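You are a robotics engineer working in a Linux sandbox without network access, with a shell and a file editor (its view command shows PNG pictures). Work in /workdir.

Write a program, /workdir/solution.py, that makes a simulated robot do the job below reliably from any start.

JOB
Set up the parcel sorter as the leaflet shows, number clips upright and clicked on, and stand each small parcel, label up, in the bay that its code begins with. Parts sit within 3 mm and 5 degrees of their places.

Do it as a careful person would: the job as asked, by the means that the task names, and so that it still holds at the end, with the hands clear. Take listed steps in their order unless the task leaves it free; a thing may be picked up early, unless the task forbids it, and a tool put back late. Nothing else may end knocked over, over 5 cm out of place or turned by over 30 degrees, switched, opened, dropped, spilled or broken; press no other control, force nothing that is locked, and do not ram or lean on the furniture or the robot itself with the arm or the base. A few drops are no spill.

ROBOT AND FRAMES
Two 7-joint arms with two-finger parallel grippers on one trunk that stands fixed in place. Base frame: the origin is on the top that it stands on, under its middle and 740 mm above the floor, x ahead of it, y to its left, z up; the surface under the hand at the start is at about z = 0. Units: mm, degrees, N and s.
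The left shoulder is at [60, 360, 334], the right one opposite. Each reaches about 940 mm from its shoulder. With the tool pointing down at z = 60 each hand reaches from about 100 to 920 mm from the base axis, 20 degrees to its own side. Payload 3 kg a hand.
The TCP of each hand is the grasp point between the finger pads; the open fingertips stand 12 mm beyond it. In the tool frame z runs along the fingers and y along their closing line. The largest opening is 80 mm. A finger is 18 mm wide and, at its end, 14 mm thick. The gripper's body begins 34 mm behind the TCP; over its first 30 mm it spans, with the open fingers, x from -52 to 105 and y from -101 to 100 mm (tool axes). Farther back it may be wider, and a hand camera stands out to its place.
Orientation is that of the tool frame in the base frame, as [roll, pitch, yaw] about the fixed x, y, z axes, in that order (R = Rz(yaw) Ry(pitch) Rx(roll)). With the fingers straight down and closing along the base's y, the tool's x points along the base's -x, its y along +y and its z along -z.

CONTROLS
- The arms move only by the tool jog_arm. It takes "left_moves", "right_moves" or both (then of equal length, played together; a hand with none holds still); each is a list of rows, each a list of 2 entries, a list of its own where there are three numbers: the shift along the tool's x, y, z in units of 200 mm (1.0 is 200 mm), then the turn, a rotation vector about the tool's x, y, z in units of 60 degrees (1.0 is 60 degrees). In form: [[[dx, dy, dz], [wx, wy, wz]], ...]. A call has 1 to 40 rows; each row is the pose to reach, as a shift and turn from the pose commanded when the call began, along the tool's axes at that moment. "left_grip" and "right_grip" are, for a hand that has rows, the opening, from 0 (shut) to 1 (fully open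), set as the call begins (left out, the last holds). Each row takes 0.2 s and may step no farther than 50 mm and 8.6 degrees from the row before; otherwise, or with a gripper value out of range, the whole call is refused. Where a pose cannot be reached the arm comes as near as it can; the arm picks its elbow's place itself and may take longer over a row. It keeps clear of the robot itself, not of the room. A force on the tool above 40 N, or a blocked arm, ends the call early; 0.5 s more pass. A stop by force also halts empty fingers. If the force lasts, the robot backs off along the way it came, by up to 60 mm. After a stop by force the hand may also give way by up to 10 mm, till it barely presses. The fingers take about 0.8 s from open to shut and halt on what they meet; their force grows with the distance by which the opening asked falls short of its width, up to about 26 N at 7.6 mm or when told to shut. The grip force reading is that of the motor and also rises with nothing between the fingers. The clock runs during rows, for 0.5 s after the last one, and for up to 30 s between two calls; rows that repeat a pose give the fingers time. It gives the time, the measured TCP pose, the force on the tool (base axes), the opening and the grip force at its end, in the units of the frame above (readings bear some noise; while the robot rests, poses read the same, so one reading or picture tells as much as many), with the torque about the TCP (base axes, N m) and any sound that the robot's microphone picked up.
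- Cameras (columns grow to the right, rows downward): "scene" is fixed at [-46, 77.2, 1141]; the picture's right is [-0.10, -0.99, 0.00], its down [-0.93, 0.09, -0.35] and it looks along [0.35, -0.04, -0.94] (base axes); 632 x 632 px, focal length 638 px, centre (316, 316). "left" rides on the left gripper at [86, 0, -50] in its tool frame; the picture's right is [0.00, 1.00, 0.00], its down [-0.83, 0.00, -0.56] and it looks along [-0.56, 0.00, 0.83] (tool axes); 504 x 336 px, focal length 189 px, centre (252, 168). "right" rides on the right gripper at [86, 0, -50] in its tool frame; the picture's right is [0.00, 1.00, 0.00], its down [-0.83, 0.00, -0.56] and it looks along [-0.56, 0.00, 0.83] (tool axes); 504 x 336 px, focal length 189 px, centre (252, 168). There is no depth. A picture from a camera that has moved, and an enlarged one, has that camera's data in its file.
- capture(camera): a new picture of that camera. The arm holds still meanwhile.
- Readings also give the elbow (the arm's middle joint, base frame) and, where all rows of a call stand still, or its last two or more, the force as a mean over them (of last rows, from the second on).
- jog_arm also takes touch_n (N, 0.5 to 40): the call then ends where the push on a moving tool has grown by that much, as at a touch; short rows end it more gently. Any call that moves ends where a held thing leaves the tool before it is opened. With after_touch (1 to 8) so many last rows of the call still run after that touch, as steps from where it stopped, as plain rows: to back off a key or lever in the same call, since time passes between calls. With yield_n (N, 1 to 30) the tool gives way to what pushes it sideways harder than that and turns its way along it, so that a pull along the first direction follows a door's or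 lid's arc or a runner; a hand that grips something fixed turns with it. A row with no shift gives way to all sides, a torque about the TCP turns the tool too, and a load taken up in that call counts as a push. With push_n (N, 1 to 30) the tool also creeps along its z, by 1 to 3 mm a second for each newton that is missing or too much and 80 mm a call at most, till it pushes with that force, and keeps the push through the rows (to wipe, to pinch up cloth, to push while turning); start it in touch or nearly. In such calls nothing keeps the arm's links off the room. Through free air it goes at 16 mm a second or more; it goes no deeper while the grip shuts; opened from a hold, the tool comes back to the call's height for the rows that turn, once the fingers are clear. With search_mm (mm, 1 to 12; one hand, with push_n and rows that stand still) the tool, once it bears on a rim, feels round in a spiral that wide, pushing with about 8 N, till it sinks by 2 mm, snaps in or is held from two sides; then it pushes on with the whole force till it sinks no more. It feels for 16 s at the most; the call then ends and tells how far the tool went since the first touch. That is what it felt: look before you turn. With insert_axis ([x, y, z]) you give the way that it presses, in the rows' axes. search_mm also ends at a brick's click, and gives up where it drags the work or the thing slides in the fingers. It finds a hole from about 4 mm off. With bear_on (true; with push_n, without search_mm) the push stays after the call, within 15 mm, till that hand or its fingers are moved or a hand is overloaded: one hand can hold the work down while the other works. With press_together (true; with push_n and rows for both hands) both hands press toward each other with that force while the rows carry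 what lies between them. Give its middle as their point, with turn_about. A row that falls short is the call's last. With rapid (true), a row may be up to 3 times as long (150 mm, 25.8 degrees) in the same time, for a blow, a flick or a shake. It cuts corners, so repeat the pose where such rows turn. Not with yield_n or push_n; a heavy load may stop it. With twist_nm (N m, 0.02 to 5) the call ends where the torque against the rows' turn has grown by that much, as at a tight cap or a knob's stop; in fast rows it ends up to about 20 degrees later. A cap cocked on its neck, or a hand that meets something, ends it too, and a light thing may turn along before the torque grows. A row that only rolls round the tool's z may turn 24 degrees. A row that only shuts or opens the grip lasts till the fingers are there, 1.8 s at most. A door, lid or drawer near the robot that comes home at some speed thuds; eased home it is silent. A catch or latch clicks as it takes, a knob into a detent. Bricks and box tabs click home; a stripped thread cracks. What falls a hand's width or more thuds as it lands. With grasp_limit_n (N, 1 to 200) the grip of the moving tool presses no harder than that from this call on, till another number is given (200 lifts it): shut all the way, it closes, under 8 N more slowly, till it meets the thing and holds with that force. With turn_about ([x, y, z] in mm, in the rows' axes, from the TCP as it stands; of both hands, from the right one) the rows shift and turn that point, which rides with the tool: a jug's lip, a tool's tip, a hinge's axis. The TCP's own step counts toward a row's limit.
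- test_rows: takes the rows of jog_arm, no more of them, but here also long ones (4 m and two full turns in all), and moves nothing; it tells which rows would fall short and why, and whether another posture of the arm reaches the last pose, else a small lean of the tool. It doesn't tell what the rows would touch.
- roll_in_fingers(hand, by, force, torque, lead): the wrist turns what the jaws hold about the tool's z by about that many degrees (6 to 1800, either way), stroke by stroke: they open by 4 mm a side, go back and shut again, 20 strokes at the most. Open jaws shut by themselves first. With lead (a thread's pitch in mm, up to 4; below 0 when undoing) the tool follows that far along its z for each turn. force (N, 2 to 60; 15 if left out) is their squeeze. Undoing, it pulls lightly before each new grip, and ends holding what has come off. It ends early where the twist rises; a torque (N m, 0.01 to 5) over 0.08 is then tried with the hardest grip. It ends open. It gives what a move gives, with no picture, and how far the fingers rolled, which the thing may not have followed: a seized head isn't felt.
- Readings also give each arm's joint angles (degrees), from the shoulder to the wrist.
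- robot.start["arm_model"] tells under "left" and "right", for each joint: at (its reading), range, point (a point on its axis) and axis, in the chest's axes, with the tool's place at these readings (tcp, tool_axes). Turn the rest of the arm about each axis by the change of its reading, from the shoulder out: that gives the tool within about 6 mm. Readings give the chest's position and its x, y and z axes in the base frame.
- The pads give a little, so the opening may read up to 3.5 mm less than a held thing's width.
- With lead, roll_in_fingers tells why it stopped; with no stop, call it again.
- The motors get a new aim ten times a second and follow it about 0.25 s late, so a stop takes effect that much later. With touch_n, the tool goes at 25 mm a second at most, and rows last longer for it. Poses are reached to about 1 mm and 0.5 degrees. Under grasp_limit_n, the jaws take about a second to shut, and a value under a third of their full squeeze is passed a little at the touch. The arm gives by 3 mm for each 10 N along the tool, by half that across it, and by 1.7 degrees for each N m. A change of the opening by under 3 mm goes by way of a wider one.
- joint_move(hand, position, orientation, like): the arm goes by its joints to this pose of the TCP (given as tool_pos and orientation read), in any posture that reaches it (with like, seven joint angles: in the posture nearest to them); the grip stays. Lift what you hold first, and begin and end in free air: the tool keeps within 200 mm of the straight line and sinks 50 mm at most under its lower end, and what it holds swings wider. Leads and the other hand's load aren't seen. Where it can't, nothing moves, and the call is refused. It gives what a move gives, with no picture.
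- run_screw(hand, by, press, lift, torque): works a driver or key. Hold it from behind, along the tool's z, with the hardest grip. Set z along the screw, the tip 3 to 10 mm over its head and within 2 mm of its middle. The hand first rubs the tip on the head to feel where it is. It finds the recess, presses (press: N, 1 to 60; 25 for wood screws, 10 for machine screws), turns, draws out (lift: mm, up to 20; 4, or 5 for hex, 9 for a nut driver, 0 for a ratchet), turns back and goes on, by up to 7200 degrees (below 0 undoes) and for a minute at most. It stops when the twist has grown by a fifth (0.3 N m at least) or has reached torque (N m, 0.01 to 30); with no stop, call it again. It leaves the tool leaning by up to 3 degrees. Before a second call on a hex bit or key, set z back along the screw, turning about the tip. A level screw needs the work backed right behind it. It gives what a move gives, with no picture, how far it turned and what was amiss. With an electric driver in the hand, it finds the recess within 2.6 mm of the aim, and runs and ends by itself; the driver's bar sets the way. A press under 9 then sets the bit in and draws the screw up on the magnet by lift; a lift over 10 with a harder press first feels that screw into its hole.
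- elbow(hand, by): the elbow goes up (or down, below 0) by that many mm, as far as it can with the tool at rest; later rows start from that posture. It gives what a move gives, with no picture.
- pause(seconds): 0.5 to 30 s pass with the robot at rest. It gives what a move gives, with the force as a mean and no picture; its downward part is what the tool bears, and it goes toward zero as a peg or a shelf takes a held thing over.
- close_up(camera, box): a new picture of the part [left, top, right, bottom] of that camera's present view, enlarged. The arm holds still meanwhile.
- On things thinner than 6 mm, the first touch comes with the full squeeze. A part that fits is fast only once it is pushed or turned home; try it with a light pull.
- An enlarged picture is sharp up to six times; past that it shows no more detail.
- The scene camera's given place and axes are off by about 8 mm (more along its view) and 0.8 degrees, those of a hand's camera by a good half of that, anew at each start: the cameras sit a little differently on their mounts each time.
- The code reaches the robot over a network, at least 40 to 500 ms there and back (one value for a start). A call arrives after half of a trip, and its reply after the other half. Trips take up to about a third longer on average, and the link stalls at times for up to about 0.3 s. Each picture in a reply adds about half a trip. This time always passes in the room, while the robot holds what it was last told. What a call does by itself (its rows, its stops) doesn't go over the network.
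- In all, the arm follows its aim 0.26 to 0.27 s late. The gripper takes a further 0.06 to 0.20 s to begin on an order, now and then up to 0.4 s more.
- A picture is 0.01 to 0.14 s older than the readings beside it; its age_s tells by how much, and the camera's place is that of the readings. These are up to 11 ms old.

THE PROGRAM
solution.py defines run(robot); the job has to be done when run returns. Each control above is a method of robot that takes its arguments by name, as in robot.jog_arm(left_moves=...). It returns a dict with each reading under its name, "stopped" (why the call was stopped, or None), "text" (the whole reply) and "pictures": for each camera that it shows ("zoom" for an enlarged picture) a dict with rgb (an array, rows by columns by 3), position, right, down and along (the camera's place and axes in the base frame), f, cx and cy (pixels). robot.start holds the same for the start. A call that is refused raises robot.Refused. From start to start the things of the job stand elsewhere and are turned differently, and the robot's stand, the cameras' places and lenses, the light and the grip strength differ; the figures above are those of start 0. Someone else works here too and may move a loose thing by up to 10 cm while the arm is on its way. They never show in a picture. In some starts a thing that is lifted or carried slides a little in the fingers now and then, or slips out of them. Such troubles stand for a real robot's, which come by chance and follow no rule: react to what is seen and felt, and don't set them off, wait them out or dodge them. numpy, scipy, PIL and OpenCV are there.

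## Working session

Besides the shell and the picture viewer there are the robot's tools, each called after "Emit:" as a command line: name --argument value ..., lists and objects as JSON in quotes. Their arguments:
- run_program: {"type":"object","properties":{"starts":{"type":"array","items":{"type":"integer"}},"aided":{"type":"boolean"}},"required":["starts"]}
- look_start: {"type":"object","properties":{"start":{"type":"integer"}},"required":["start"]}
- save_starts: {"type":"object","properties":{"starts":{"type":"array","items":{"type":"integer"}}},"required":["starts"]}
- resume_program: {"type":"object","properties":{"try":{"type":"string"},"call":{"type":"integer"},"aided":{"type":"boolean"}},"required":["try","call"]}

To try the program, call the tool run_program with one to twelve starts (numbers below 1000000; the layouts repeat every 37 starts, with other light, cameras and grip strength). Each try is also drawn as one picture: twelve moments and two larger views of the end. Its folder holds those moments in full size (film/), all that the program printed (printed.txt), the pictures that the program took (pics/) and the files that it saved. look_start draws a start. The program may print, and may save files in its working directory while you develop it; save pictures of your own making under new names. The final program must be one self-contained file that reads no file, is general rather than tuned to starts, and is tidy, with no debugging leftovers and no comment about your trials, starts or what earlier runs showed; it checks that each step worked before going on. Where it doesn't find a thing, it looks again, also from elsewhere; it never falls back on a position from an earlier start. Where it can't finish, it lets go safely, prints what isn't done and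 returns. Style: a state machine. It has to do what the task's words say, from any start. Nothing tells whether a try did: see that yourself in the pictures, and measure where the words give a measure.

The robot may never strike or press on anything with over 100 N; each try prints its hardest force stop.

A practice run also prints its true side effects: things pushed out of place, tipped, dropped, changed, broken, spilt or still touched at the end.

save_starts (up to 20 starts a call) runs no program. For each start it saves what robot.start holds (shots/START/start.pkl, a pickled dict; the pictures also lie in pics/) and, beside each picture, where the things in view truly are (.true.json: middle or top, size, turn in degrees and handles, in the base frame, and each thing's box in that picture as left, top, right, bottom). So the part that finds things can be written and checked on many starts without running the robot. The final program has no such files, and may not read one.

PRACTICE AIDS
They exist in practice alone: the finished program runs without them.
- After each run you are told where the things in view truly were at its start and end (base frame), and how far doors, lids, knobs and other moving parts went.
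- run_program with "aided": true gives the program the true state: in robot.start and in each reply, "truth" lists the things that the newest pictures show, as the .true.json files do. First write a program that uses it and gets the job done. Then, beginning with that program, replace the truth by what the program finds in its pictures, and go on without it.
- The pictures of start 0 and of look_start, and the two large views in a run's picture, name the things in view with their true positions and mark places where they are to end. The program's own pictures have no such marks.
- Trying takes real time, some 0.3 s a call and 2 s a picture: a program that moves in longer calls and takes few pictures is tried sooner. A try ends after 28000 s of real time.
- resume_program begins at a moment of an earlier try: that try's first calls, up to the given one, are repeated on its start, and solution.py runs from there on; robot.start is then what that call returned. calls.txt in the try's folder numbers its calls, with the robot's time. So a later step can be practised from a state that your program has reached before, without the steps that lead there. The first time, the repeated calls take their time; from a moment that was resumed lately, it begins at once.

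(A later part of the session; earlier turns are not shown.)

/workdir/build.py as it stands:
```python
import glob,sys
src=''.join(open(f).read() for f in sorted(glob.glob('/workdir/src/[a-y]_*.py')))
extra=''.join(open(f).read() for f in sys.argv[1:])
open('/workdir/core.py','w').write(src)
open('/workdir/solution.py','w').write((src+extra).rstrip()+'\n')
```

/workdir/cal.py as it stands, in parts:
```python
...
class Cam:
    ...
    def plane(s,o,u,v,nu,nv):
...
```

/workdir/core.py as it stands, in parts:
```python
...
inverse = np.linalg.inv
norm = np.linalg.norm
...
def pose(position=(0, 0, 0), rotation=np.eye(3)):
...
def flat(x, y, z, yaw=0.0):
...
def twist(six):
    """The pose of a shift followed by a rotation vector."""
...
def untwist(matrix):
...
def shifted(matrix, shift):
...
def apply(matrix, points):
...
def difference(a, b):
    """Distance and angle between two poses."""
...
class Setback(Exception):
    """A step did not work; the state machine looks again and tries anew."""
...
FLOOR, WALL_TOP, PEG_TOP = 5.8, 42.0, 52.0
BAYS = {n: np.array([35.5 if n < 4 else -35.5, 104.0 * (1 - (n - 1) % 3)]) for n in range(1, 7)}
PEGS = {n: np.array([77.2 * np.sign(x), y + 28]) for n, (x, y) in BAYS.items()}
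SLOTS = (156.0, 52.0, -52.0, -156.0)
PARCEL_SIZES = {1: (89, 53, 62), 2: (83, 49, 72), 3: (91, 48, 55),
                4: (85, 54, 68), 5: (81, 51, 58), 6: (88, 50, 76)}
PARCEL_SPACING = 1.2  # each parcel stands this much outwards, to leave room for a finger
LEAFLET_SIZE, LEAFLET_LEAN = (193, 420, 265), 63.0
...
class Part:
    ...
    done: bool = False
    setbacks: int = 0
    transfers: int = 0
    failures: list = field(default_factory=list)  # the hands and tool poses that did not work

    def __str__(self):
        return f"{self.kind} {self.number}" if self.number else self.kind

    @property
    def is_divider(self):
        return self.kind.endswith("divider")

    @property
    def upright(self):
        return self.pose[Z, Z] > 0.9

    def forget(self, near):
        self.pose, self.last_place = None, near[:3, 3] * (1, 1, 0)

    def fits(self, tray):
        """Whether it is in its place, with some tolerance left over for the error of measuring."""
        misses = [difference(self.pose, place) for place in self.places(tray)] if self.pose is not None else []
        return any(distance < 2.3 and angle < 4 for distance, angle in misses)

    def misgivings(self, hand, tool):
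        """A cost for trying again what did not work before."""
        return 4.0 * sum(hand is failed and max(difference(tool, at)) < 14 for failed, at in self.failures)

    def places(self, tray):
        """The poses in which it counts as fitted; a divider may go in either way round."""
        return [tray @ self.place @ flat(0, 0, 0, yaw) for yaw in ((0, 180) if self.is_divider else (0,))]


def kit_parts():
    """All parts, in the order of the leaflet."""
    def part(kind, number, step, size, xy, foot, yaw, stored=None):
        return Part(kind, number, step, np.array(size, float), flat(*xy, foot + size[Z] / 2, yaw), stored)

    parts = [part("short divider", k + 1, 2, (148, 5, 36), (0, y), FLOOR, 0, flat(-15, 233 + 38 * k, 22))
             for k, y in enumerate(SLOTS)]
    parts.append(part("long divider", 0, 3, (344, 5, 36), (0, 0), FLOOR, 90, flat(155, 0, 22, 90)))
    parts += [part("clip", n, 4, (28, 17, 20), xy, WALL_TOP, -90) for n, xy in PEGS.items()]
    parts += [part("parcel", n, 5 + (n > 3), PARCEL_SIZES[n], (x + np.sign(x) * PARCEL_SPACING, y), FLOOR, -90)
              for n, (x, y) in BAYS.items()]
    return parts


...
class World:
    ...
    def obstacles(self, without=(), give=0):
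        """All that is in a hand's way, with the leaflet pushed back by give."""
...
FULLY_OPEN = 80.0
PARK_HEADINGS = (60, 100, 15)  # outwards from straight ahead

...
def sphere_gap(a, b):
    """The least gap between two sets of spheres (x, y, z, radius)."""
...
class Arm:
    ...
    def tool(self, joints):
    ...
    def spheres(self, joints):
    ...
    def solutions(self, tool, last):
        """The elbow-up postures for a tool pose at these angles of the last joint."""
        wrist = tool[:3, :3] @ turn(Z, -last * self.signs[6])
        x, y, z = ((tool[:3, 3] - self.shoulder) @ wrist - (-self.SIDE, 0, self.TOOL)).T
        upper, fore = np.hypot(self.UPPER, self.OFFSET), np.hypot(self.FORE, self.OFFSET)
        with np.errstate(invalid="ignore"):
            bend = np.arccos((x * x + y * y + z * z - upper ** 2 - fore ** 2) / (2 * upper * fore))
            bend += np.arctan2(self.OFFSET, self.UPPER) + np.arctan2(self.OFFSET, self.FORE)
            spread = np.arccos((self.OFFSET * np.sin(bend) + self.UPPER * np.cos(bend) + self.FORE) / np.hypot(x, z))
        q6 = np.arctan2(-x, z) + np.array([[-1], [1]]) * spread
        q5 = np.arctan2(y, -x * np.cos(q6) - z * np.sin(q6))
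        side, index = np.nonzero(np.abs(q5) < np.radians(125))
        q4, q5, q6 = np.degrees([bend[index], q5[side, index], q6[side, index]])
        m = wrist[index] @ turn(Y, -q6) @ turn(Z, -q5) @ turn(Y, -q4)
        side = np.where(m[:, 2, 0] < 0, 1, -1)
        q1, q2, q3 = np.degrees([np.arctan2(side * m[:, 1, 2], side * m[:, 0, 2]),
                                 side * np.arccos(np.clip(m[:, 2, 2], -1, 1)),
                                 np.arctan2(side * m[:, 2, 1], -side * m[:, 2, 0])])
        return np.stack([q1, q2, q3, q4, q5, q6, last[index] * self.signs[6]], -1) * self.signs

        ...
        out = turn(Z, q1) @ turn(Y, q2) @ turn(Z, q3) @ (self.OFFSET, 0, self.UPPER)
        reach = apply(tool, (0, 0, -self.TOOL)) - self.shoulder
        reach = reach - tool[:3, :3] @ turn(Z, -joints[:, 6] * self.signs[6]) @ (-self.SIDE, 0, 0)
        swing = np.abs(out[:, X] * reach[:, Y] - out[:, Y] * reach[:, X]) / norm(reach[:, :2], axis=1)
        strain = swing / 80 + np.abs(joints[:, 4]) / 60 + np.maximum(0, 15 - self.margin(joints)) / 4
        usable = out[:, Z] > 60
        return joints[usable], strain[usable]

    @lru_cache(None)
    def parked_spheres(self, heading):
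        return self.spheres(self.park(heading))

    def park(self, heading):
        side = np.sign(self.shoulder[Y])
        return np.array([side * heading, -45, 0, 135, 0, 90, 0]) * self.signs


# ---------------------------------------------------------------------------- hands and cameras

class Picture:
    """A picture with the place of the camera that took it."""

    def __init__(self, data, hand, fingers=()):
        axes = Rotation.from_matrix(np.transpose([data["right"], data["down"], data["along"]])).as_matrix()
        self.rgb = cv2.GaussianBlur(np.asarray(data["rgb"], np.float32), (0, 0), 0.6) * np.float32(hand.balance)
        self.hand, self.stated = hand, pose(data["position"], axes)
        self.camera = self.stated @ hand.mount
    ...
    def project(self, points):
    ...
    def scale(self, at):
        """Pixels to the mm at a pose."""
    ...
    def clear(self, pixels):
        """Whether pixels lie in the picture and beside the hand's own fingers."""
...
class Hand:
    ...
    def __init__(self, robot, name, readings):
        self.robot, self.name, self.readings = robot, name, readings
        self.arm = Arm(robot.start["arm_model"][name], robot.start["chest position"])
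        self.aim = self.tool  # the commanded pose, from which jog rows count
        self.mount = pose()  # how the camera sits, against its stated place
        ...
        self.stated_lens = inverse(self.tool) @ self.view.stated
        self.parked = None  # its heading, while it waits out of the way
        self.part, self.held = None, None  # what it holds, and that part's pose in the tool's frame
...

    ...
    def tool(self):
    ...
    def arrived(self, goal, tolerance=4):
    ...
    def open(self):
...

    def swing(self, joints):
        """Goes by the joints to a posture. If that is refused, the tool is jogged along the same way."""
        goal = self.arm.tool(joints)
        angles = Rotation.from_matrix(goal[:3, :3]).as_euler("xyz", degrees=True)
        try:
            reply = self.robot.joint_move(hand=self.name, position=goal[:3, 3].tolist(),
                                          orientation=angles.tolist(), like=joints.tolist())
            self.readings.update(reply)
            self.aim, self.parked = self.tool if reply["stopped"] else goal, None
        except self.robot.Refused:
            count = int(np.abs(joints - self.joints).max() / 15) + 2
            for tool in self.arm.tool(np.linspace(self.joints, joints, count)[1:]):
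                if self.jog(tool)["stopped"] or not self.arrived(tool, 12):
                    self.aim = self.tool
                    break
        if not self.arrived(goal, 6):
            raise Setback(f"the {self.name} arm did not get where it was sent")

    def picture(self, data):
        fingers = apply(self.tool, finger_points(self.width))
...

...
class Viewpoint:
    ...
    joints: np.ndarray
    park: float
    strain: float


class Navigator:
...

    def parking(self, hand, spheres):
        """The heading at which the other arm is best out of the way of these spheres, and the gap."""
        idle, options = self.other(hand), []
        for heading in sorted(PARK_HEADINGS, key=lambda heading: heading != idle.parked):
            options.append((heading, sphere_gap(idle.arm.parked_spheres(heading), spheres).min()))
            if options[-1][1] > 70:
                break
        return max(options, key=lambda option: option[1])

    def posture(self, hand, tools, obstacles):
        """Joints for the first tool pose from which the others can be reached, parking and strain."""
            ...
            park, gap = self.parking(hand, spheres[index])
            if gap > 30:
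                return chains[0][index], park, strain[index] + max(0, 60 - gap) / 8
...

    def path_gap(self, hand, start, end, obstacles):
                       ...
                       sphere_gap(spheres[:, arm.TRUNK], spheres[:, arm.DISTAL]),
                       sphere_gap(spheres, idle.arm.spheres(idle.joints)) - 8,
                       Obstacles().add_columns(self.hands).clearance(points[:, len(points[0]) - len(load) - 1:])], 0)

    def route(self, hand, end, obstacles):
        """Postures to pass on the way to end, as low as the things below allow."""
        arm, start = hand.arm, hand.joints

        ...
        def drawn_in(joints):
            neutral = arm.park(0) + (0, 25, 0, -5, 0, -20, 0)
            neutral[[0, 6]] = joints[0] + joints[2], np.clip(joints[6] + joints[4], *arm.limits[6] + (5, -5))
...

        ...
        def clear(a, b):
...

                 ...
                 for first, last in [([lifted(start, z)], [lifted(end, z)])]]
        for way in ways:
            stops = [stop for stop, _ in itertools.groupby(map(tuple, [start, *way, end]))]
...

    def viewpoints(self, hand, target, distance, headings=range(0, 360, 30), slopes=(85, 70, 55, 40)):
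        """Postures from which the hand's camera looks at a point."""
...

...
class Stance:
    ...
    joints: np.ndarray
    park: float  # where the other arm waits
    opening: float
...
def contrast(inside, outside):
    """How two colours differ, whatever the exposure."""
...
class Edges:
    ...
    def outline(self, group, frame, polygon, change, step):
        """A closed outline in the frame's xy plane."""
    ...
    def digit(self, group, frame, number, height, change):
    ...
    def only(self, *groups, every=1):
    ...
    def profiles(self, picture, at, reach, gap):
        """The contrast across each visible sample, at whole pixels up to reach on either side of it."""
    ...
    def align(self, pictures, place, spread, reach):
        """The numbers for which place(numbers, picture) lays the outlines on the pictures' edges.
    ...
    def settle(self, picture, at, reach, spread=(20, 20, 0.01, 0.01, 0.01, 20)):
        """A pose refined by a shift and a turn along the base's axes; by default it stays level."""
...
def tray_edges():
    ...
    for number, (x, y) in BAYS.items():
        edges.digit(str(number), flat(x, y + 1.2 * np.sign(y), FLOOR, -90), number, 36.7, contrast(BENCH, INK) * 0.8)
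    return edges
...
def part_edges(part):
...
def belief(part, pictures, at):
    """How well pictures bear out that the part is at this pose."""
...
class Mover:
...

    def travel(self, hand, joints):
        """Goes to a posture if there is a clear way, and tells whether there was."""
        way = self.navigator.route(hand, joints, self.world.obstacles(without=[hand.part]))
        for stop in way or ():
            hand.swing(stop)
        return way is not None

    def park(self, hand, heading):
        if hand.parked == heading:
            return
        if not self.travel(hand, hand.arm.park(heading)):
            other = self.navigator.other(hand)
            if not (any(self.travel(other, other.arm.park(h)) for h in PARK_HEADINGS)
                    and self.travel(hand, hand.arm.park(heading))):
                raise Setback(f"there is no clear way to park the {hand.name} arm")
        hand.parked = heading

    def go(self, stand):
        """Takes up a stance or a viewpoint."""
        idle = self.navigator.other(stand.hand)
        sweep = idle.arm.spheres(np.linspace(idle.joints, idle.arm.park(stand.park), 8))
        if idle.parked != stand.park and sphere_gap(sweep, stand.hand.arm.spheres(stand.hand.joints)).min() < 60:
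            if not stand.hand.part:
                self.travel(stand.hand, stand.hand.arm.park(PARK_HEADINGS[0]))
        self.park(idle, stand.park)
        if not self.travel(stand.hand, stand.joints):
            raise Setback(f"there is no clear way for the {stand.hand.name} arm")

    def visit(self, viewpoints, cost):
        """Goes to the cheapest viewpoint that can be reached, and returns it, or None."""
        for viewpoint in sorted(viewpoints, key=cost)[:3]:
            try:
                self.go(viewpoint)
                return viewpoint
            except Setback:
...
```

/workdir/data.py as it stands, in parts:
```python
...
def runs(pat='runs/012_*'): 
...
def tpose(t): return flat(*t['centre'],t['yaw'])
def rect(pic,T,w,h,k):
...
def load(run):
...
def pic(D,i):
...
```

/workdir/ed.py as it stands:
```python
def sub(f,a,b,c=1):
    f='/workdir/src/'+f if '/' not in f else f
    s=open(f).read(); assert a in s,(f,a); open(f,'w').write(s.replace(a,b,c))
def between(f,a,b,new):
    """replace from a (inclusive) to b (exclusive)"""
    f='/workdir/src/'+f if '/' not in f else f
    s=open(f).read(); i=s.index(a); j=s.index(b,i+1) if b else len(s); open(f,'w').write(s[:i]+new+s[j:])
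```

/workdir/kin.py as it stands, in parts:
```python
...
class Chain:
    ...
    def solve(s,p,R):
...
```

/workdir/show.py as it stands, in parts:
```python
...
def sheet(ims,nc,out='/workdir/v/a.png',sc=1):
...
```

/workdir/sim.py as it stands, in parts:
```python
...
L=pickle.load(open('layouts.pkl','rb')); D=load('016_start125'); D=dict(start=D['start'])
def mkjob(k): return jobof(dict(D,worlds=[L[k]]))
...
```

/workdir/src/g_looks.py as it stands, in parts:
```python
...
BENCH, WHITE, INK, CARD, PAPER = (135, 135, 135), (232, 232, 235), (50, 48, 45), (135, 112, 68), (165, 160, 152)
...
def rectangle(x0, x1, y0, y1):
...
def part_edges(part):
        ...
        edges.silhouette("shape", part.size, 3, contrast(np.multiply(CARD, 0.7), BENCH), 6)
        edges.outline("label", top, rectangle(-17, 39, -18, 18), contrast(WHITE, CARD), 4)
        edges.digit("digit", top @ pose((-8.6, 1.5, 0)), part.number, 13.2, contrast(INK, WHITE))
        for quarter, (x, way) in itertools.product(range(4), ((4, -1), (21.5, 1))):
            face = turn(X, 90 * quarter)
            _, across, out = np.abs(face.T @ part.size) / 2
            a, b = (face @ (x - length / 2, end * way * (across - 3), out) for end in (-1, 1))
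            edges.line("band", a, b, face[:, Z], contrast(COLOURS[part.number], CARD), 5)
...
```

Emit:
run_program --starts '[134]' --aided true

```text
start 134: the program ran to its end; ended at 411 s after 139 calls; force stops 0; side effects: none; picture: runs/020_start134/film.png
truly, at the start (base frame, mm): short divider middle [296.0, 402.0, 22.0], turned 0.0 degrees; short divider middle [296.0, 364.0, 22.0], turned 0.0 degrees; short divider middle [296.0, 326.0, 22.0], turned 0.0 degrees; short divider middle [296.0, 288.0, 22.0], turned 0.0 degrees; long divider middle [466.0, 55.0, 22.0], turned -90.0 degrees; small parcel middle [384.0, -248.0, 31.0], turned 81.0 degrees; small parcel middle [525.0, -385.0, 36.0], turned -4.0 degrees; small parcel middle [147.0, -20.0, 28.0], turned 164.0 degrees; small parcel middle [521.0, -243.0, 34.0], turned 112.0 degrees; small parcel middle [222.0, -157.0, 29.0], turned 145.0 degrees; small parcel middle [196.0, -290.0, 38.0], turned -68.0 degrees; number clip middle [403.0, 367.0, 10.0], turned -84.0 degrees; number clip middle [464.0, 367.0, 10.0], turned 84.0 degrees; number clip middle [457.0, 295.0, 10.0], turned -130.0 degrees; number clip middle [434.0, 453.0, 10.0], turned 143.0 degrees; number clip middle [498.0, 433.0, 10.0], turned -56.0 degrees
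truly, at the end (base frame, mm): short divider middle [296.0, 402.0, 22.0], turned 0.0 degrees; short divider middle [296.0, 364.0, 22.0], turned 0.0 degrees; short divider middle [296.0, 326.0, 22.0], turned 0.0 degrees; short divider middle [296.0, 288.0, 22.0], turned 0.0 degrees; long divider middle [466.0, 55.0, 22.0], turned -90.0 degrees; small parcel middle [384.0, -248.0, 31.0], turned 81.0 degrees; small parcel middle [525.0, -385.0, 36.0], turned -4.0 degrees; small parcel middle [147.0, -20.0, 28.0], turned 164.0 degrees; small parcel middle [521.0, -243.0, 34.0], turned 112.0 degrees; small parcel middle [222.0, -157.0, 29.0], turned 145.0 degrees; small parcel middle [196.0, -290.0, 38.0], turned -68.0 degrees; number clip middle [403.0, 367.0, 10.0], turned -84.0 degrees; number clip middle [464.0, 367.0, 10.0], turned 84.0 degrees; number clip middle [457.0, 295.0, 10.0], turned -130.0 degrees; number clip middle [434.0, 453.0, 10.0], turned 143.0 degrees; number clip middle [498.0, 433.0, 10.0], turned -56.0 degrees
 49.   89.  -30.   67. -183.] other 20 own 382 back 0 20 
p60 z130 y0 [240. 302. 130.] [ 28.  60.  62.  91. -58.  66. 104.] other 11 own 370 back 0 11 
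p60 z130 y90 [240. 302. 130.] [ 28.  60.  62.  91. -57.  66.  14.] other 11 own 370 back 0 11 
p60 z130 y180 [243. 301. 130.] [ 29.  58.  60.  91. -55.  64. -77.] other 12 own 370 back 0 12 
p60 z130 y270 [243. 300. 130.] [  29.   58.   60.   91.  -55.   64. -167.] other 14 own 370 back 0 14 
p60 z260 y0 [302. 282. 261.] [68. 28.  2. 90. -2. 62. 70.] other 9 own 394 back 0 9 
p60 z260 y90 [296. 284. 260.] [ 66.  28.   5.  90.  -3.  62. -18.] other 15 own 393 back 0 15 
p60 z260 y180 [249. 299. 260.] [  67.   28.    8.   90.   -4.   62. -103.] other 11 own 392 back 0 11 
p60 z260 y270 [295. 284. 260.] [  32.   38.   48.   89.  -30.   67. -183.] other 7 own 382 back 0 7 
True True [ -0.1 -70.1   0.  104.9  -0.1 145.    0. ] [ 31.3 360.  674.8]
fold z130 y0 [220. 308. 131.] [ 44.  46.  39.  93. -34.  54.  95.] other -5 own 375 back 0 -5 
fold z130 y90 [218. 309. 130.] [ 45.  46.  38.  92. -33.  54.   6.] other 1 own 376 back 0 1 
fold z130 y180 [187. 319. 130.] [ 30.  70.  71.  88. -68.  73. -69.] other 1 own 371 back 0 1 
fold z130 y270 [224. 307. 129.] [  46.   45.   36.   93.  -32.   53. -176.] other 1 own 376 back 0 1 
fold z260 y0 [232. 304. 260.] [72. 28.  5. 90. -2. 62. 77.] other -2 own 394 back 0 -2 
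fold z260 y90 [226. 306. 260.] [ 70.  28.   7.  90.  -4.  62. -12.] other 5 own 393 back 0 5 
fold z260 y180 [177. 322. 260.] [ 74.  29.   8.  89.  -4.  62. -97.] other 9 own 395 back 0 9 
fold z260 y270 [223. 307. 260.] [  38.   38.   50.   89.  -31.   67. -176.] other -6 own 382 back 0 -6 
own y0 l0 [ 279. -489.  169.] [-88. -99.  80. 174.  81. 100. -51.] other 212 own -2 back 0 212 
own y0 l25 [ 192. -438.  169.] [-86. -99.  80. 174.  60. 115. -56.] other 209 own 7 back 0 209 
own y90 l0 [ 283. -492.  170.] [ -84.  -79.   74.  174.   73.   80. -138.] other 214 own 4 back 0 214 
own y90 l25 [ 192. -438.  171.] [ -86.  -99.   80.  174.   60.  115. -146.] other 208 own 8 back 0 208 
own y180 l0 [ 294. -497.  169.] [  15.  -54.  -63.  174.  -59.   57. -141.] other 459 own 6 back 0 459 
own y180 l25 [ 202. -443.  170.] [  23.  -80.  -73.  174.  -54.   99. -133.] other 463 own 1 back 0 463 
own y270 l0 [ 279. -489.  170.] [-87. -99.  80. 174.  81. 100.  39.] other 212 own -2 back 0 212 
own y270 l25 [ 192. -438.  170.] [-86. -99.  80. 174.  60. 115.  34.] other 209 own 5 back 0 209 
calls 139 pics 0 t 410.7
```

```bash
cd /workdir && head -c 2600 runs/020_start134/printed.txt; grep -c REFUSED runs/020_start134/trace.txt; cat > t.py <<'E'
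from data import *
from sim import mkjob
job=mkjob(23); L,R=job.hands
for tag,name,a,b,k,o,st in pickle.load(open('runs/020_start134/rec.pkl','rb')):
    sp=R.arm.spheres(a); so=L.arm.spheres(o)
    if tag.startswith('own'): so=sp[:11]; off=17; sp=sp[17:]
    else: off=0
    G=norm(sp[:,None,:3]-so[None,:,:3],axis=-1)-sp[:,None,3]-so[None,:,3]
    idx=np.dstack(np.unravel_index(np.argsort(G,axis=None),G.shape))[0][:3]
    print(tag,[(int(i+off),int(j),int(G[i,j])) for i,j in idx])
E
python t.py
```

```text
right hand would fall short: row 11, 12, 13, 14, 15, 16, 17, 18, 19, 20, 21, 22 (row 11: the arm would meet the other arm; short by 7.0 mm and 0.0 degrees; no clear posture reaches the last pose from here)
t: 19.8
left_tool_pos: [6.7, 662.2, 491.5]
left_orientation: [-179.9, 0.0, -80.0]
left_ft_force: [-0.4, -0.7, 0.2]
left_moment: [-0.01, 0.02, 0.02]
left_width: 80.0
left_grip_force: 0.2
left_joint angles: [-96.7, -45.0, -2.2, 135.0, -1.4, 90.0, 1.7]
left_elbow: [76.7, 197.7, 613.1]
right_tool_pos: [252.5, 297.2, 130.0]
right_orientation: [-180.0, 0.0, 180.0]
right_ft_force: [-0.4, -0.5, -0.4]
righ
p100 z130 y0 [252. 297. 130.] [ 61.  38.  15.  95. -12.  48.  81.] other 22 own 382 back 0 22 
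p100 z130 y90 [254. 298. 130.] [ 61.  39.  15.  94. -12.  49.  -9.] other 22 own 383 back 0 22 
p100 z130 y180 [264. 294. 130.] [  68.   38.    6.   95.   -5.   48. -104.] other 22 own 386 back 0 22 
p100 z130 y270 [244. 301. 130.] [  44.   44.   36.   93.  -31.   53. -178.] other 22 own 375 back 0 22 
p100 z260 y0 [299. 283. 260.] [66. 28.  5. 90. -2. 62. 71.] other 9 own 393 back 0 9 
p100 z260 y90 [299. 283. 260.] [ 65.  28.   5.  90.  -3.  62. -18.] other 9 own 393 back 0 9 
p100 z260 y180 [254. 298. 260.] [ 24.  54.  72.  87. -51.  77. -80.] other 8 own 377 back 0 8 
p100 z260 y270 [292. 286. 260.] [  32.   38.   49.   89.  -30.   67. -183.] other 20 own 382 back 0 20 
p60 z130 y0 [240. 302. 130.] [ 28.  60.  62.  91. -58.  66. 104.] other 11 own 370 back 0 11 
p60 z130 y90 [240. 302. 130.] [ 28.  60.  62.  91. -57.  66.  14.] other 11 own 370 back 0 11 
p60 z130 y180 [243. 301. 130.] [ 29.  58.  60.  91. -55.  64. -77.] other 12 own 370 back 0 12 
p60 z130 y270 [243. 300. 130.] [  29.   58.   60.   91.  -55.   64. -167.] other 14 own 370 back 0 14 
p60 z260 y0 [302. 282. 261.] [68. 28.  2. 90. -2. 62. 70.] other 9 own 394 back 0 9 
p60 z260 y90 [296. 284. 260.] [ 66.  28.   5.  90.  -3.  62. -18.] other 15 own 393 back 0 15 
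p60 z260 y180 [249. 299. 260.] [  67.   28.    8.   90.   -4.   62. -103.] other 11 own 392 back 0 11 
p60 z260 y270 [295. 284. 260.] [  32.   38.   48.   89.  -30.   67. -183.] other 7 own 382 back 0 7 
True True [ -0.1 -70.1   0.  104.9  -0.1 145.    0. ] [ 31.3 360.  674.8]
fold z130 y0 [220. 308. 131.] [ 44.  46.  39.  93. -34.  54.  95.] other -5 own 375 back 0 -5 
fold z130 y90 [218. 309. 130.] [ 45.  46.  38.  92. -33.  54.   6.] other 1 own 376 back 0 1 
fold z130 y180 [187. 319. 130.] [ 30.  70.  71.  88. -68.  73. -69.] other 1 own 371 back 0 1 
fold z130 y270 [224. 307. 129.] [  46.   45.   36.   93.  -32.   53. -176.] other 1 o0
p100 z130 y0 [(18, 9, 22), (28, 4, 28), (20, 6, 30)]
p100 z130 y90 [(18, 9, 21), (20, 6, 31), (18, 6, 32)]
p100 z130 y180 [(18, 9, 22), (18, 6, 29), (16, 10, 32)]
p100 z130 y270 [(24, 4, 22), (20, 6, 23), (21, 6, 24)]
p100 z260 y0 [(18, 10, 8), (28, 6, 26), (16, 11, 36)]
p100 z260 y90 [(18, 10, 8), (27, 6, 34), (18, 9, 37)]
p100 z260 y180 [(18, 10, 8), (24, 6, 20), (29, 6, 29)]
p100 z260 y270 [(24, 6, 19), (18, 10, 23), (18, 9, 57)]
p60 z130 y0 [(20, 6, 10), (21, 6, 12), (28, 4, 15)]
p60 z130 y90 [(20, 6, 11), (21, 6, 12), (23, 6, 18)]
p60 z130 y180 [(20, 6, 12), (21, 6, 14), (18, 6, 23)]
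p60 z130 y270 [(20, 6, 13), (21, 6, 15), (24, 4, 21)]
p60 z260 y0 [(28, 6, 8), (18, 6, 66), (26, 6, 82)]
p60 z260 y90 [(27, 6, 14), (23, 6, 37), (26, 6, 57)]
p60 z260 y180 [(29, 6, 11), (25, 6, 30), (24, 6, 33)]
p60 z260 y270 [(24, 6, 6), (25, 6, 57), (30, 6, 75)]
fold z130 y0 [(28, 4, -4), (18, 6, 3), (28, 3, 6)]
fold z130 y90 [(18, 6, 1), (27, 4, 3), (27, 3, 15)]
fold z130 y180 [(18, 6, 0), (29, 4, 13), (29, 3, 21)]
fold z130 y270 [(24, 4, 1), (18, 6, 4), (24, 3, 11)]
fold z260 y0 [(28, 6, -1), (28, 7, 12), (28, 5, 29)]
fold z260 y90 [(27, 6, 4), (27, 7, 17), (23, 6, 29)]
fold z260 y180 [(29, 6, 8), (29, 7, 9), (24, 7, 21)]
fold z260 y270 [(24, 6, -6), (24, 7, 5), (24, 5, 23)]
own y0 l0 [(17, 8, -1), (19, 8, 36), (17, 7, 59)]
own y0 l25 [(17, 8, 7), (28, 8, 7), (28, 5, 7)]
own y90 l0 [(17, 8, 4), (19, 8, 38), (17, 7, 61)]
own y90 l25 [(17, 8, 7), (27, 8, 12), (23, 8, 16)]
own y180 l0 [(18, 6, 6), (19, 6, 44), (18, 7, 45)]
own y180 l25 [(18, 6, 0), (19, 6, 37), (18, 7, 49)]
own y270 l0 [(17, 8, -1), (19, 8, 36), (17, 7, 59)]
own y270 l25 [(24, 8, 4), (17, 8, 8), (24, 5, 13)]
```

```bash
cd /workdir && cat > t.py <<'E'
from ed import *
# kit
sub('b_kit.py','104.0 * (1','105.0 * (1')
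sub('b_kit.py','SLOTS = (156.0, 52.0, -52.0, -156.0)','SLOTS = (157.5, 52.5, -52.5, -157.5)')
sub('b_kit.py','PARCEL_SPACING = 1.2  # each parcel stands this much outwards, to leave room for a finger','PARCEL_SPACING = {2: 1.0, 5: -1.0}  # these stand a little outwards, to leave room for a finger between them')
between('b_kit.py','    def fits(','    def misgivings','''    def fits(self, tray):
        """Whether it is in its place, with some tolerance left over for the error of measuring."""
        misses = [difference(self.pose, place) for place in self.places(tray, 0)] if self.pose is not None else []
        return any(distance < 2.4 and angle < 4 for distance, angle in misses)

''')
between('b_kit.py','    def places(','\n\ndef kit_parts','''    def places(self, tray, spacing=1):
        """The poses in which it is to be fitted; a divider may go in either way round."""
        outwards = spacing * PARCEL_SPACING.get(self.number, 0) * (self.kind == "parcel")
        return [tray @ flat(outwards, 0, 0) @ self.place @ flat(0, 0, 0, yaw) for yaw in (0, 180)[:1 + self.is_divider]]
''')
sub('b_kit.py','''PARCEL_SIZES[n], (x + np.sign(x) * PARCEL_SPACING, y), FLOOR, -90)
              for n, (x, y) in BAYS.items()]''','''PARCEL_SIZES[n], xy, FLOOR, -90) for n, xy in BAYS.items()]''')
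sub('g_looks.py','flat(x, y + 1.2 * np.sign(y), FLOOR, -90)','flat(x, y, FLOOR, -90)')
# arm
sub('c_arm.py','PARK_HEADINGS = (60, 100, 15)  # outwards from straight ahead','''# Where an idle arm can wait: its heading outwards from straight ahead, and the bend of shoulder, elbow and wrist.
PARKS = ((60, -45, 135, 90), (100, -45, 135, 90), (15, -45, 135, 90), (0, -70, 105, 145))''')
between('c_arm.py','    @lru_cache(None)\n    def parked_spheres',None,'''    @lru_cache(None)
    def parked_spheres(self, park):
        return self.spheres(self.upright(*park))

    def upright(self, heading, shoulder, elbow, wrist):
        """The posture in which the whole arm lies in one upright plane."""
        return np.array([np.sign(self.shoulder[Y]) * heading, shoulder, 0, elbow, 0, wrist, 0]) * self.signs

    def legs(self, start, end):
        """Postures along the straight way between two, so close that the tool goes nearly straight too."""
        path = self.tool(np.linspace(start, end, 9))[:, :3, 3]
        chord = np.linspace(path[0], path[-1], 9)
        if norm(path - chord, axis=1).max() < 120 and path[:, Z].min() > chord[:, Z].min() - 25:
            return [end]
        return self.legs(start, (start + end) / 2) + self.legs((start + end) / 2, end)


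''')
sub('c_arm.py','np.radians(125)','np.radians(100)')
# hand
sub('d_hand.py','# its heading, while it waits out of the way','# its park, while it waits out of the way')
between('d_hand.py','    def swing(','    def picture(','''    def swing(self, joints):
        """Goes by the joints to a posture, and tells whether the robot agreed to."""
        for leg in self.arm.legs(self.joints, joints):
            goal = self.arm.tool(leg)
            angles = Rotation.from_matrix(goal[:3, :3]).as_euler("xyz", degrees=True)
            try:
                reply = self.robot.joint_move(hand=self.name, position=goal[:3, 3].tolist(),
                                              orientation=angles.tolist(), like=leg.tolist())
            except self.robot.Refused:
                return False
            self.readings.update(reply)
            self.aim, self.parked = self.tool if reply["stopped"] else goal, None
            if not self.arrived(goal, 6):
                raise Setback(f"the {self.name} arm did not get where it was sent")
        return True

''')
sub('d_hand.py','''    @property
    def lens(self):''','''    @property
    def moment(self):
        return 1000 * np.array(self.readings[f"{self.name}_moment"], float)  # N mm

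    @property
    def lens(self):''')
# navigator
between('e_planner.py','    def parking(','    def posture(','''    def parking(self, hand, spheres):
        """The park in which the other arm is best out of the way of these spheres, and the gap."""
        idle, options = self.other(hand), []
        for park in sorted(PARKS, key=lambda park: park != idle.parked):
            options.append((park, sphere_gap(idle.arm.parked_spheres(park), spheres).min()))
            if options[-1][1] > 70:
                break
        return max(options, key=lambda option: option[1])

''')
sub('e_planner.py','    park: float\n','    park: tuple\n')
sub('e_transfer.py','    park: float  #','    park: tuple  #')
sub('e_planner.py','if gap > 30:','if gap > 33:')
sub('e_planner.py','idle.arm.spheres(idle.joints)) - 8','idle.arm.spheres(idle.joints)) - 13')
sub('e_planner.py','''    def route(self, hand, end, obstacles):
        """Postures to pass on the way to end, as low as the things below allow."""''','''    def routes(self, hand, end, obstacles):
        """Clear ways to a posture, each as the postures to pass; the lowest and shortest come first."""''')
sub('e_planner.py','neutral = arm.park(0) + (0, 25, 0, -5, 0, -20, 0)','neutral = arm.upright(0, -20, 130, 70)')
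between('e_planner.py','        for way in ways:','    def viewpoints','''        for stops in dict.fromkeys(tuple(dict.fromkeys(map(tuple, [start, *way, end]))) for way in ways):
            if all(clear(a, b) for a, b in zip(stops, stops[1:])):
                yield np.array(stops[1:])

''')
between('h_mover.py','    def travel(','    def visit','''    def travel(self, hand, joints):
        """Goes to a posture by the first clear way that the robot agrees to, and tells whether it got there."""
        for _ in range(3):
            start = hand.joints
            for way in self.navigator.routes(hand, joints, self.world.obstacles(without=[hand.part])):
                if all(hand.swing(stop) for stop in way):
                    return True
                if np.abs(hand.joints - start).max() > 2:
                    break
            else:
                break
        return False

    def park(self, hand, park):
        if hand.parked == park:
            return
        if not self.travel(hand, hand.arm.upright(*park)):
            other = self.navigator.other(hand)
            if not (any(self.travel(other, other.arm.upright(*aside)) for aside in PARKS)
                    and self.travel(hand, hand.arm.upright(*park))):
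                raise Setback(f"there is no clear way to park the {hand.name} arm")
        hand.parked = park

    def go(self, stand):
        """Takes up a stance or a viewpoint."""
        hand, idle = stand.hand, self.navigator.other(stand.hand)
        sweep = idle.arm.spheres(np.linspace(idle.joints, idle.arm.upright(*stand.park), 8))
        if idle.parked != stand.park and not hand.part and sphere_gap(sweep, hand.arm.spheres(hand.joints)).min() < 60:
            self.travel(hand, hand.arm.upright(*PARKS[0]))
        self.park(idle, stand.park)
        if not self.travel(hand, stand.joints):
            raise Setback(f"there is no clear way for the {hand.name} arm")

''')
sub('k_job.py','PARK_HEADINGS[0]','PARKS[0]')
E
python t.py && python build.py && grep -n "PARK_HEAD\|\.park(" core.py; (timeout 3000 python sim.py > sim2.txt 2>&1 &) ; sleep 1; grep -n "mean" runs/020_start134/printed.txt | head; cat runs/019_start139/calls.txt | sed -n 52,56p | cut -c1-600
```

```text
1284:        self.park(idle, stand.park)
1784:            self.mover.park(hand, PARKS[0])
52 78.7 s jog_arm
53 82.3 s jog_arm
54 83.3 s jog_arm
55 84.3 s jog_arm
56 84.4 s close_up
```

```bash
cd /workdir && cat > ds.py <<'E'
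from data import *
PARTS=kit_parts()
def samples(pat,kind):
    """pictures that are centred on a part of that kind, with its true pose"""
    for d,D in runs(pat):
        for i,q in enumerate(D['pics']):
            if not q['truth'] or q['f']<250 or not np.any(q['mount'][:3,3]): continue
            p=None
            for t in q['truth']:
                if kind not in t['name'] or t.get('tilt',0)>0: continue
                p=p or pic(D,i); at=tpose(t); uv=p.project(at[:3,3])
                if norm((uv-p.size/2)/p.size)<0.3 and p.scale(at)>1.5:
                    if kind=='parcel':
                        part=min(PARTS[11:],key=lambda a:norm(a.size-t['size']))
                        if norm(part.size-t['size'])>1: continue
                    else: part=max(PARTS[5:11],key=lambda a:belief(a,[p],at))
                    yield d,i,p,part,at
E
cat > t.py <<'E'
from ds import *
from show import sheet
S=list(samples('runs/019_*','parcel')); print(len(S))
ims=[]
for n in range(1,7):
    c=[s for s in S if s[3].number==n and s[2].q['part']=='None']
    im=np.median([rect(p,at@pose((0,0,part.size[2]/2)),110,70,0.2) for d,i,p,part,at in c],0)
    im=im.clip(0,255).astype(np.uint8).copy(); part=c[0][3]; E=part_edges(part)
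    for r in E.rows:
        if r[2][2]>.9: u,v=(r[0][0]+r[3][0]+55)/.2,(35-r[0][1]-r[3][1])/.2; cv2.circle(im,(int(u+.5),int(v+.5)),1,(255,0,255),-1)
    ims.append(im); print(n,len(c))
sheet(ims,3)
E
python t.py
```

```text
275
1 34
2 40
3 48
4 52
5 36
6 26
```

View /workdir/v/a.png

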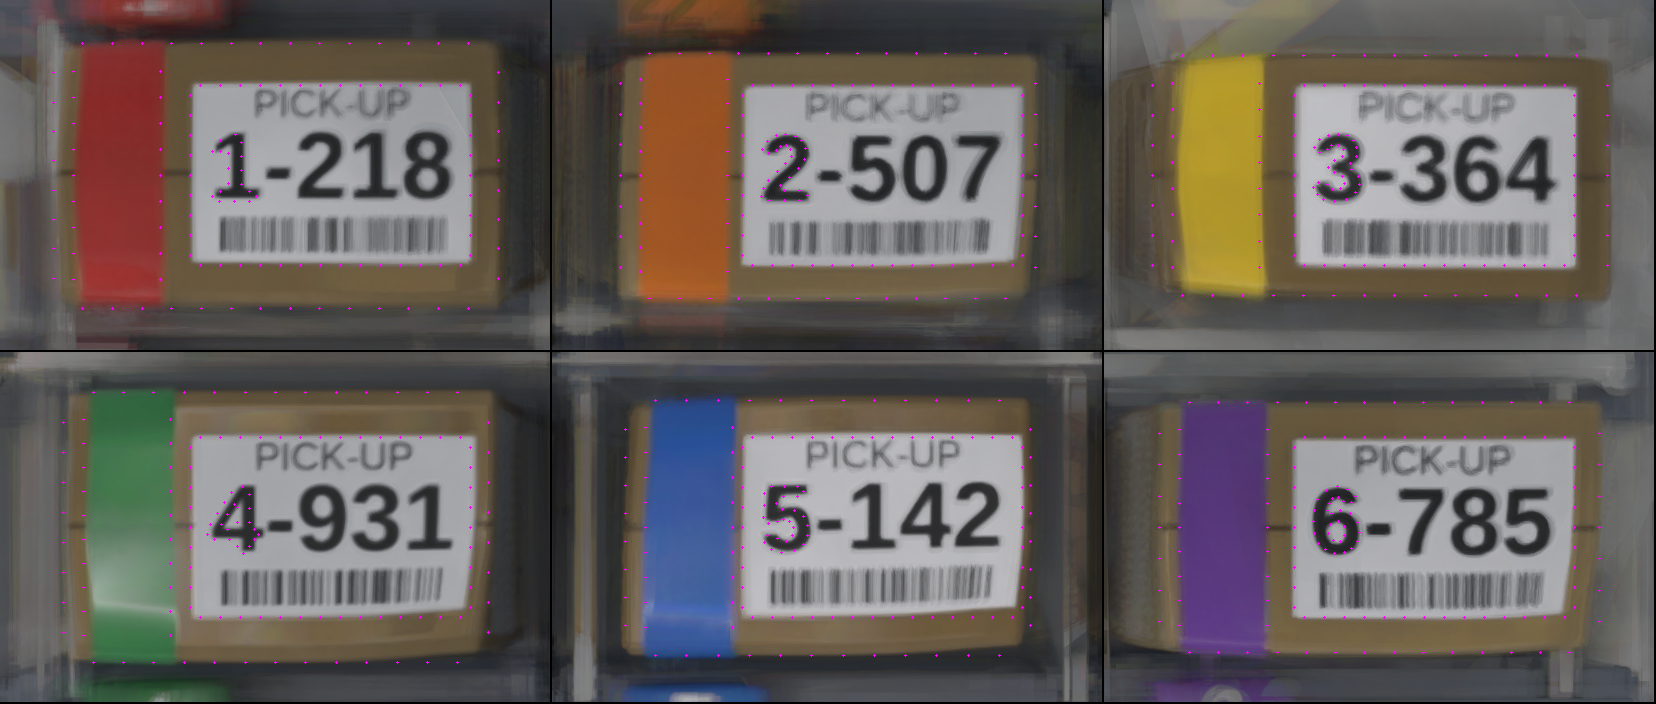

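```bash
cd /workdir && cat > t.py <<'E'
from ds import *
S=list(samples('runs/019_*','parcel'))
rows=[]
for d,i,p,part,at in S:
    E=part_edges(part); sc=p.scale(at); span=int(2.5*sc)+1
    index,points,inward,seen=E.profiles(p,at,span+1,2); ex=E.rows[index,4:]
    R=(seen*ex).sum(-1)/(ex**2).sum(-1); b=1+R[:,1:-1].argmax(1); n=np.arange(len(b)); a0,pk,a1=R[n,b-1],R[n,b],R[n,b+1]
    m=b-span-1+np.clip((a1-a0)/np.maximum(2*(2*pk-a0-a1),1e-6),-1,1)
    J=np.stack([((p.project(apply(at,points+e*.01))-p.project(apply(at,points)))*inward).sum(-1)/.01 for e in np.eye(3)],1)
    for k,ix in enumerate(index):
        r=E.rows[ix]
        if pk[k]>.25 and r[2][2]>.9 and E.groups[ix]!='shape':
            g=E.groups[ix]; x,y=r[0][:2]
            key=g if g=='digit' else ('band0' if x<4.5-part.size[0]/2 else 'band1') if g=='band' else 'left' if x<-16.9 else ('rightT' if y>0 else 'rightB') if x>38.9 else ('top' if y>0 else 'bot')+('L' if x<11 else 'R')
            rows.append((key,part.number,d,J[k]/sc,m[k]/sc))
for key in sorted({r[0] for r in rows}):
    out=[]
    for n in range(1,7):
        A=np.array([r[3] for r in rows if r[0]==key and r[1]==n]); y=np.array([r[4] for r in rows if r[0]==key and r[1]==n]); w=np.ones(len(y))
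        for _ in range(5):
            x=np.linalg.solve(A.T*w@A+np.eye(3)*.3,A.T*w@y); w=1/(1+((y-A@x)/.6)**2)
        out.append('%4.1f %4.1f %4.1f (%.1f)'%(*x,1.5*np.median(abs(y-A@x))))
    print('%-7s'%key,' | '.join(out))
E
python t.py; cat sim2.txt
```

```text
band0    0.5 -0.0 -0.6 (0.7) |  0.1  0.0 -0.5 (0.7) |  1.3 -0.0 -1.5 (1.0) |  0.8  0.0 -0.7 (0.6) | -0.1  0.0 -0.6 (0.9) |  0.1  0.0 -0.3 (0.7)
band1    0.4  0.0 -0.7 (0.5) |  0.3 -0.0 -0.7 (0.7) |  0.8 -0.0 -1.5 (0.8) |  0.6 -0.0 -0.6 (0.5) |  0.2 -0.0 -0.7 (0.5) | -0.0 -0.0 -0.8 (0.6)
botL     0.0  0.5  0.6 (0.4) |  0.0 -0.2 -0.3 (0.5) |  0.0 -0.4 -0.3 (0.5) | -0.0  0.3  0.8 (0.4) |  0.0  0.3 -0.3 (0.5) | -0.0 -0.3 -0.3 (0.4)
botR    -0.0  0.4  0.6 (0.5) |  0.0  0.2 -0.9 (0.7) | -0.0 -0.6 -0.4 (0.5) |  0.0  0.8  0.0 (0.8) |  0.0  1.1 -1.1 (0.9) | -0.0 -0.1 -0.8 (0.6)
digit    0.6  0.4 -0.2 (0.6) |  0.6 -0.1 -0.5 (0.6) |  0.6 -0.2 -0.8 (0.7) |  0.9  0.1 -0.1 (0.5) |  0.5  0.4 -0.3 (0.6) |  0.1 -0.2 -0.4 (0.6)
left     0.1  0.0 -0.3 (0.5) |  0.1  0.0 -0.3 (0.7) |  0.2 -0.0 -0.9 (0.7) |  0.5 -0.0 -0.2 (0.4) |  0.2  0.0 -0.4 (0.5) | -0.3 -0.0 -0.3 (0.6)
rightB   0.4  0.0  0.3 (0.6) | -0.4  0.0 -0.6 (1.0) |  0.5 -0.0 -0.5 (0.6) |  0.1 -0.0 -0.5 (1.2) | -0.4 -0.0 -0.5 (0.9) | -1.0  0.0  0.2 (1.0)
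rightT   0.3  0.0  0.3 (0.6) |  0.4  0.0  0.0 (0.7) |  0.6 -0.0 -0.6 (0.6) |  1.1 -0.0  0.2 (0.7) |  0.2  0.0  0.0 (0.6) | -0.0 -0.0  0.4 (0.7)
topL    -0.0  0.5 -0.1 (0.6) |  0.0  0.1 -0.6 (0.5) |  0.0  0.1 -0.3 (0.5) | -0.0  0.2 -0.1 (0.6) | -0.0  0.7 -1.1 (0.7) |  0.0 -0.2 -0.3 (0.4)
topR     0.0  0.7 -0.4 (0.7) | -0.0  0.1 -0.7 (0.6) |  0.0 -0.1 -0.2 (0.4) |  0.0  0.3 -0.1 (0.6) | -0.0  0.8 -1.6 (0.5) | -0.0 -0.2 -0.2 (0.5)
0 [45s] C2(427,192)~>(460,160) l5+0; P5(145,-34)>(520,-260) r5+0; P6(192,-350)push>(195,-240) r2+2
1 [19s] C2(403,341)~>(460,-20) l4+0; C5(425,196)~>(160,-80) l4+3; P5(127,39)>(500,-260) r4+0
2 [14s] P4(115,-50) l3+7
3 [40s] C3(664,396)~>(460,-180) l12+3; C4(560,481)>(460,-180) l0+0
4 [10s] L0(465,55) r3+0 g26; FAIL C5(128,64)
```

```bash
cd /workdir && cat > t.py <<'E'
from ed import *
sub('g_looks.py','''        edges.outline("label", top, rectangle(-17, 39, -18, 18), contrast(WHITE, CARD), 4)
        edges.digit("digit", top @ pose((-8.6, 1.5, 0)), part.number''','''        edges.outline("label", top @ pose((11.15, 0.2, -0.4)), rectangle(-28, 28, -18, 18), contrast(WHITE, CARD), 4)
        edges.digit("digit", top @ pose((-8.05, 1.55, -0.4)), part.number''')
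sub('g_looks.py','((4, -1), (21.5, 1))','((4.4, -1), (21.9, 1))')
sub('g_looks.py','end * way * (across - 3), out)','end * way * (across - 3), out - 0.7)')
E
python t.py; python build.py; cat > t.py <<'E'
from ds import *
rng=np.random.default_rng(0)
for kind in ('parcel','clip'):
  S=list(samples('runs/019_*',kind))
  for groups in ([('shape','label','digit','band'),('label','digit','band'),('label','digit')] if kind=='parcel' else [('shape','digit'),('digit',)]):
    A=[];B=[];Bz=[]
    for d,i,p,part,at in S:
        E=part_edges(part).only(*groups); tool=p.q['tool']
        if belief(part,[p],at)<.6: continue
        if p.q['part']==str(part):
            h=inverse(tool)@at; e=twist(rng.normal(0,1,6)*(1,.3,1,.3,1,.3))@h
            pl=lambda six,_=None: tool@twist(six)@e
            B.append(untwist(inverse(tool)@pl(E.align([p],pl,(5,0.7,5,1,8,1),5))@inverse(h)))
        elif p.q['part']=='None':
            s=E.settle(p,shifted(at,rng.normal(0,1,3)*(1,1,0)),5); v=(at[:3,3]-p.camera[:3,3])[:2]; v/=norm(v); e=(s-at)[:2,3]
            A.append((e@v,e[0]*v[1]-e[1]*v[0],*untwist(inverse(at)@s)[[0,1,5]],norm(e)))
    A=np.array(A);B=np.array(B)
    print(kind,groups,len(A),len(B)); print('  free(sight,side,x,y,yaw,norm) mean',A.mean(0),'sd',A.std(0),'p95 %.1f max %.1f'%(np.percentile(A[:,5],95),A[:,5].max())); print('  held mean',B.mean(0),'sd',B.std(0),'max',abs(B).max(0))
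E
python t.py; cat sim2.txt
```

```text
parcel ('shape', 'label', 'digit', 'band') 212 35
  free(sight,side,x,y,yaw,norm) mean [-0.05  0.14  0.07 -0.02 -0.09  0.75] sd [0.58 0.59 0.62 0.56 0.5  0.39] p95 1.5 max 2.2
  held mean [ 0.96 -0.03 -0.67 -0.1   0.6  -0.13] sd [0.56 0.36 0.36 0.43 0.88 0.43] max [1.78 0.97 1.36 1.05 3.46 1.1 ]
parcel ('label', 'digit', 'band') 212 35
  free(sight,side,x,y,yaw,norm) mean [-0.    0.14  0.04 -0.02 -0.07  0.73] sd [0.57 0.58 0.61 0.55 0.38 0.38] p95 1.4 max 2.2
  held mean [ 0.4  -0.02 -0.37 -0.05  0.23  0.05] sd [0.71 0.38 0.41 0.55 0.67 0.35] max [2.41 0.96 1.26 1.51 2.35 1.04]
parcel ('label', 'digit') 212 35
  free(sight,side,x,y,yaw,norm) mean [-0.    0.14  0.03 -0.03  0.01  0.73] sd [0.58 0.57 0.61 0.55 0.36 0.39] p95 1.4 max 2.2
  held mean [ 0.42 -0.03 -0.38 -0.08  0.14 -0.01] sd [0.78 0.37 0.44 0.39 0.6  0.33] max [1.73 0.9  1.38 0.88 1.51 0.63]
clip ('shape', 'digit') 191 24
  free(sight,side,x,y,yaw,norm) mean [-0.01  0.1   0.08 -0.16  0.06  0.75] sd [0.64 0.59 0.58 0.64 0.76 0.46] p95 1.6 max 2.0
  held mean [ 0.29  0.06  0.05  0.05  0.59 -0.09] sd [0.87 0.31 0.43 0.34 0.72 0.26] max [2.56 0.63 1.31 1.05 3.11 0.59]
clip ('digit',) 191 24
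  free(sight,side,x,y,yaw,norm) mean [-0.04  0.09  0.03 -0.17  0.03  0.73] sd [0.64 0.56 0.56 0.62 0.72 0.45] p95 1.6 max 2.0
  held mean [ 0.03  0.07  0.15 -0.04 -0.04  0.21] sd [1.22 0.3  0.86 0.33 1.47 0.28] max [3.21 0.67 2.07 0.75 2.74 0.78]
0 [45s] C2(427,192)~>(460,160) l5+0; P5(145,-34)>(520,-260) r5+0; P6(192,-350)push>(195,-240) r2+2
1 [19s] C2(403,341)~>(460,-20) l4+0; C5(425,196)~>(160,-80) l4+3; P5(127,39)>(500,-260) r4+0
2 [14s] P4(115,-50) l3+7
3 [40s] C3(664,396)~>(460,-180) l12+3; C4(560,481)>(460,-180) l0+0
4 [10s] L0(465,55) r3+0 g26; FAIL C5(128,64)
```

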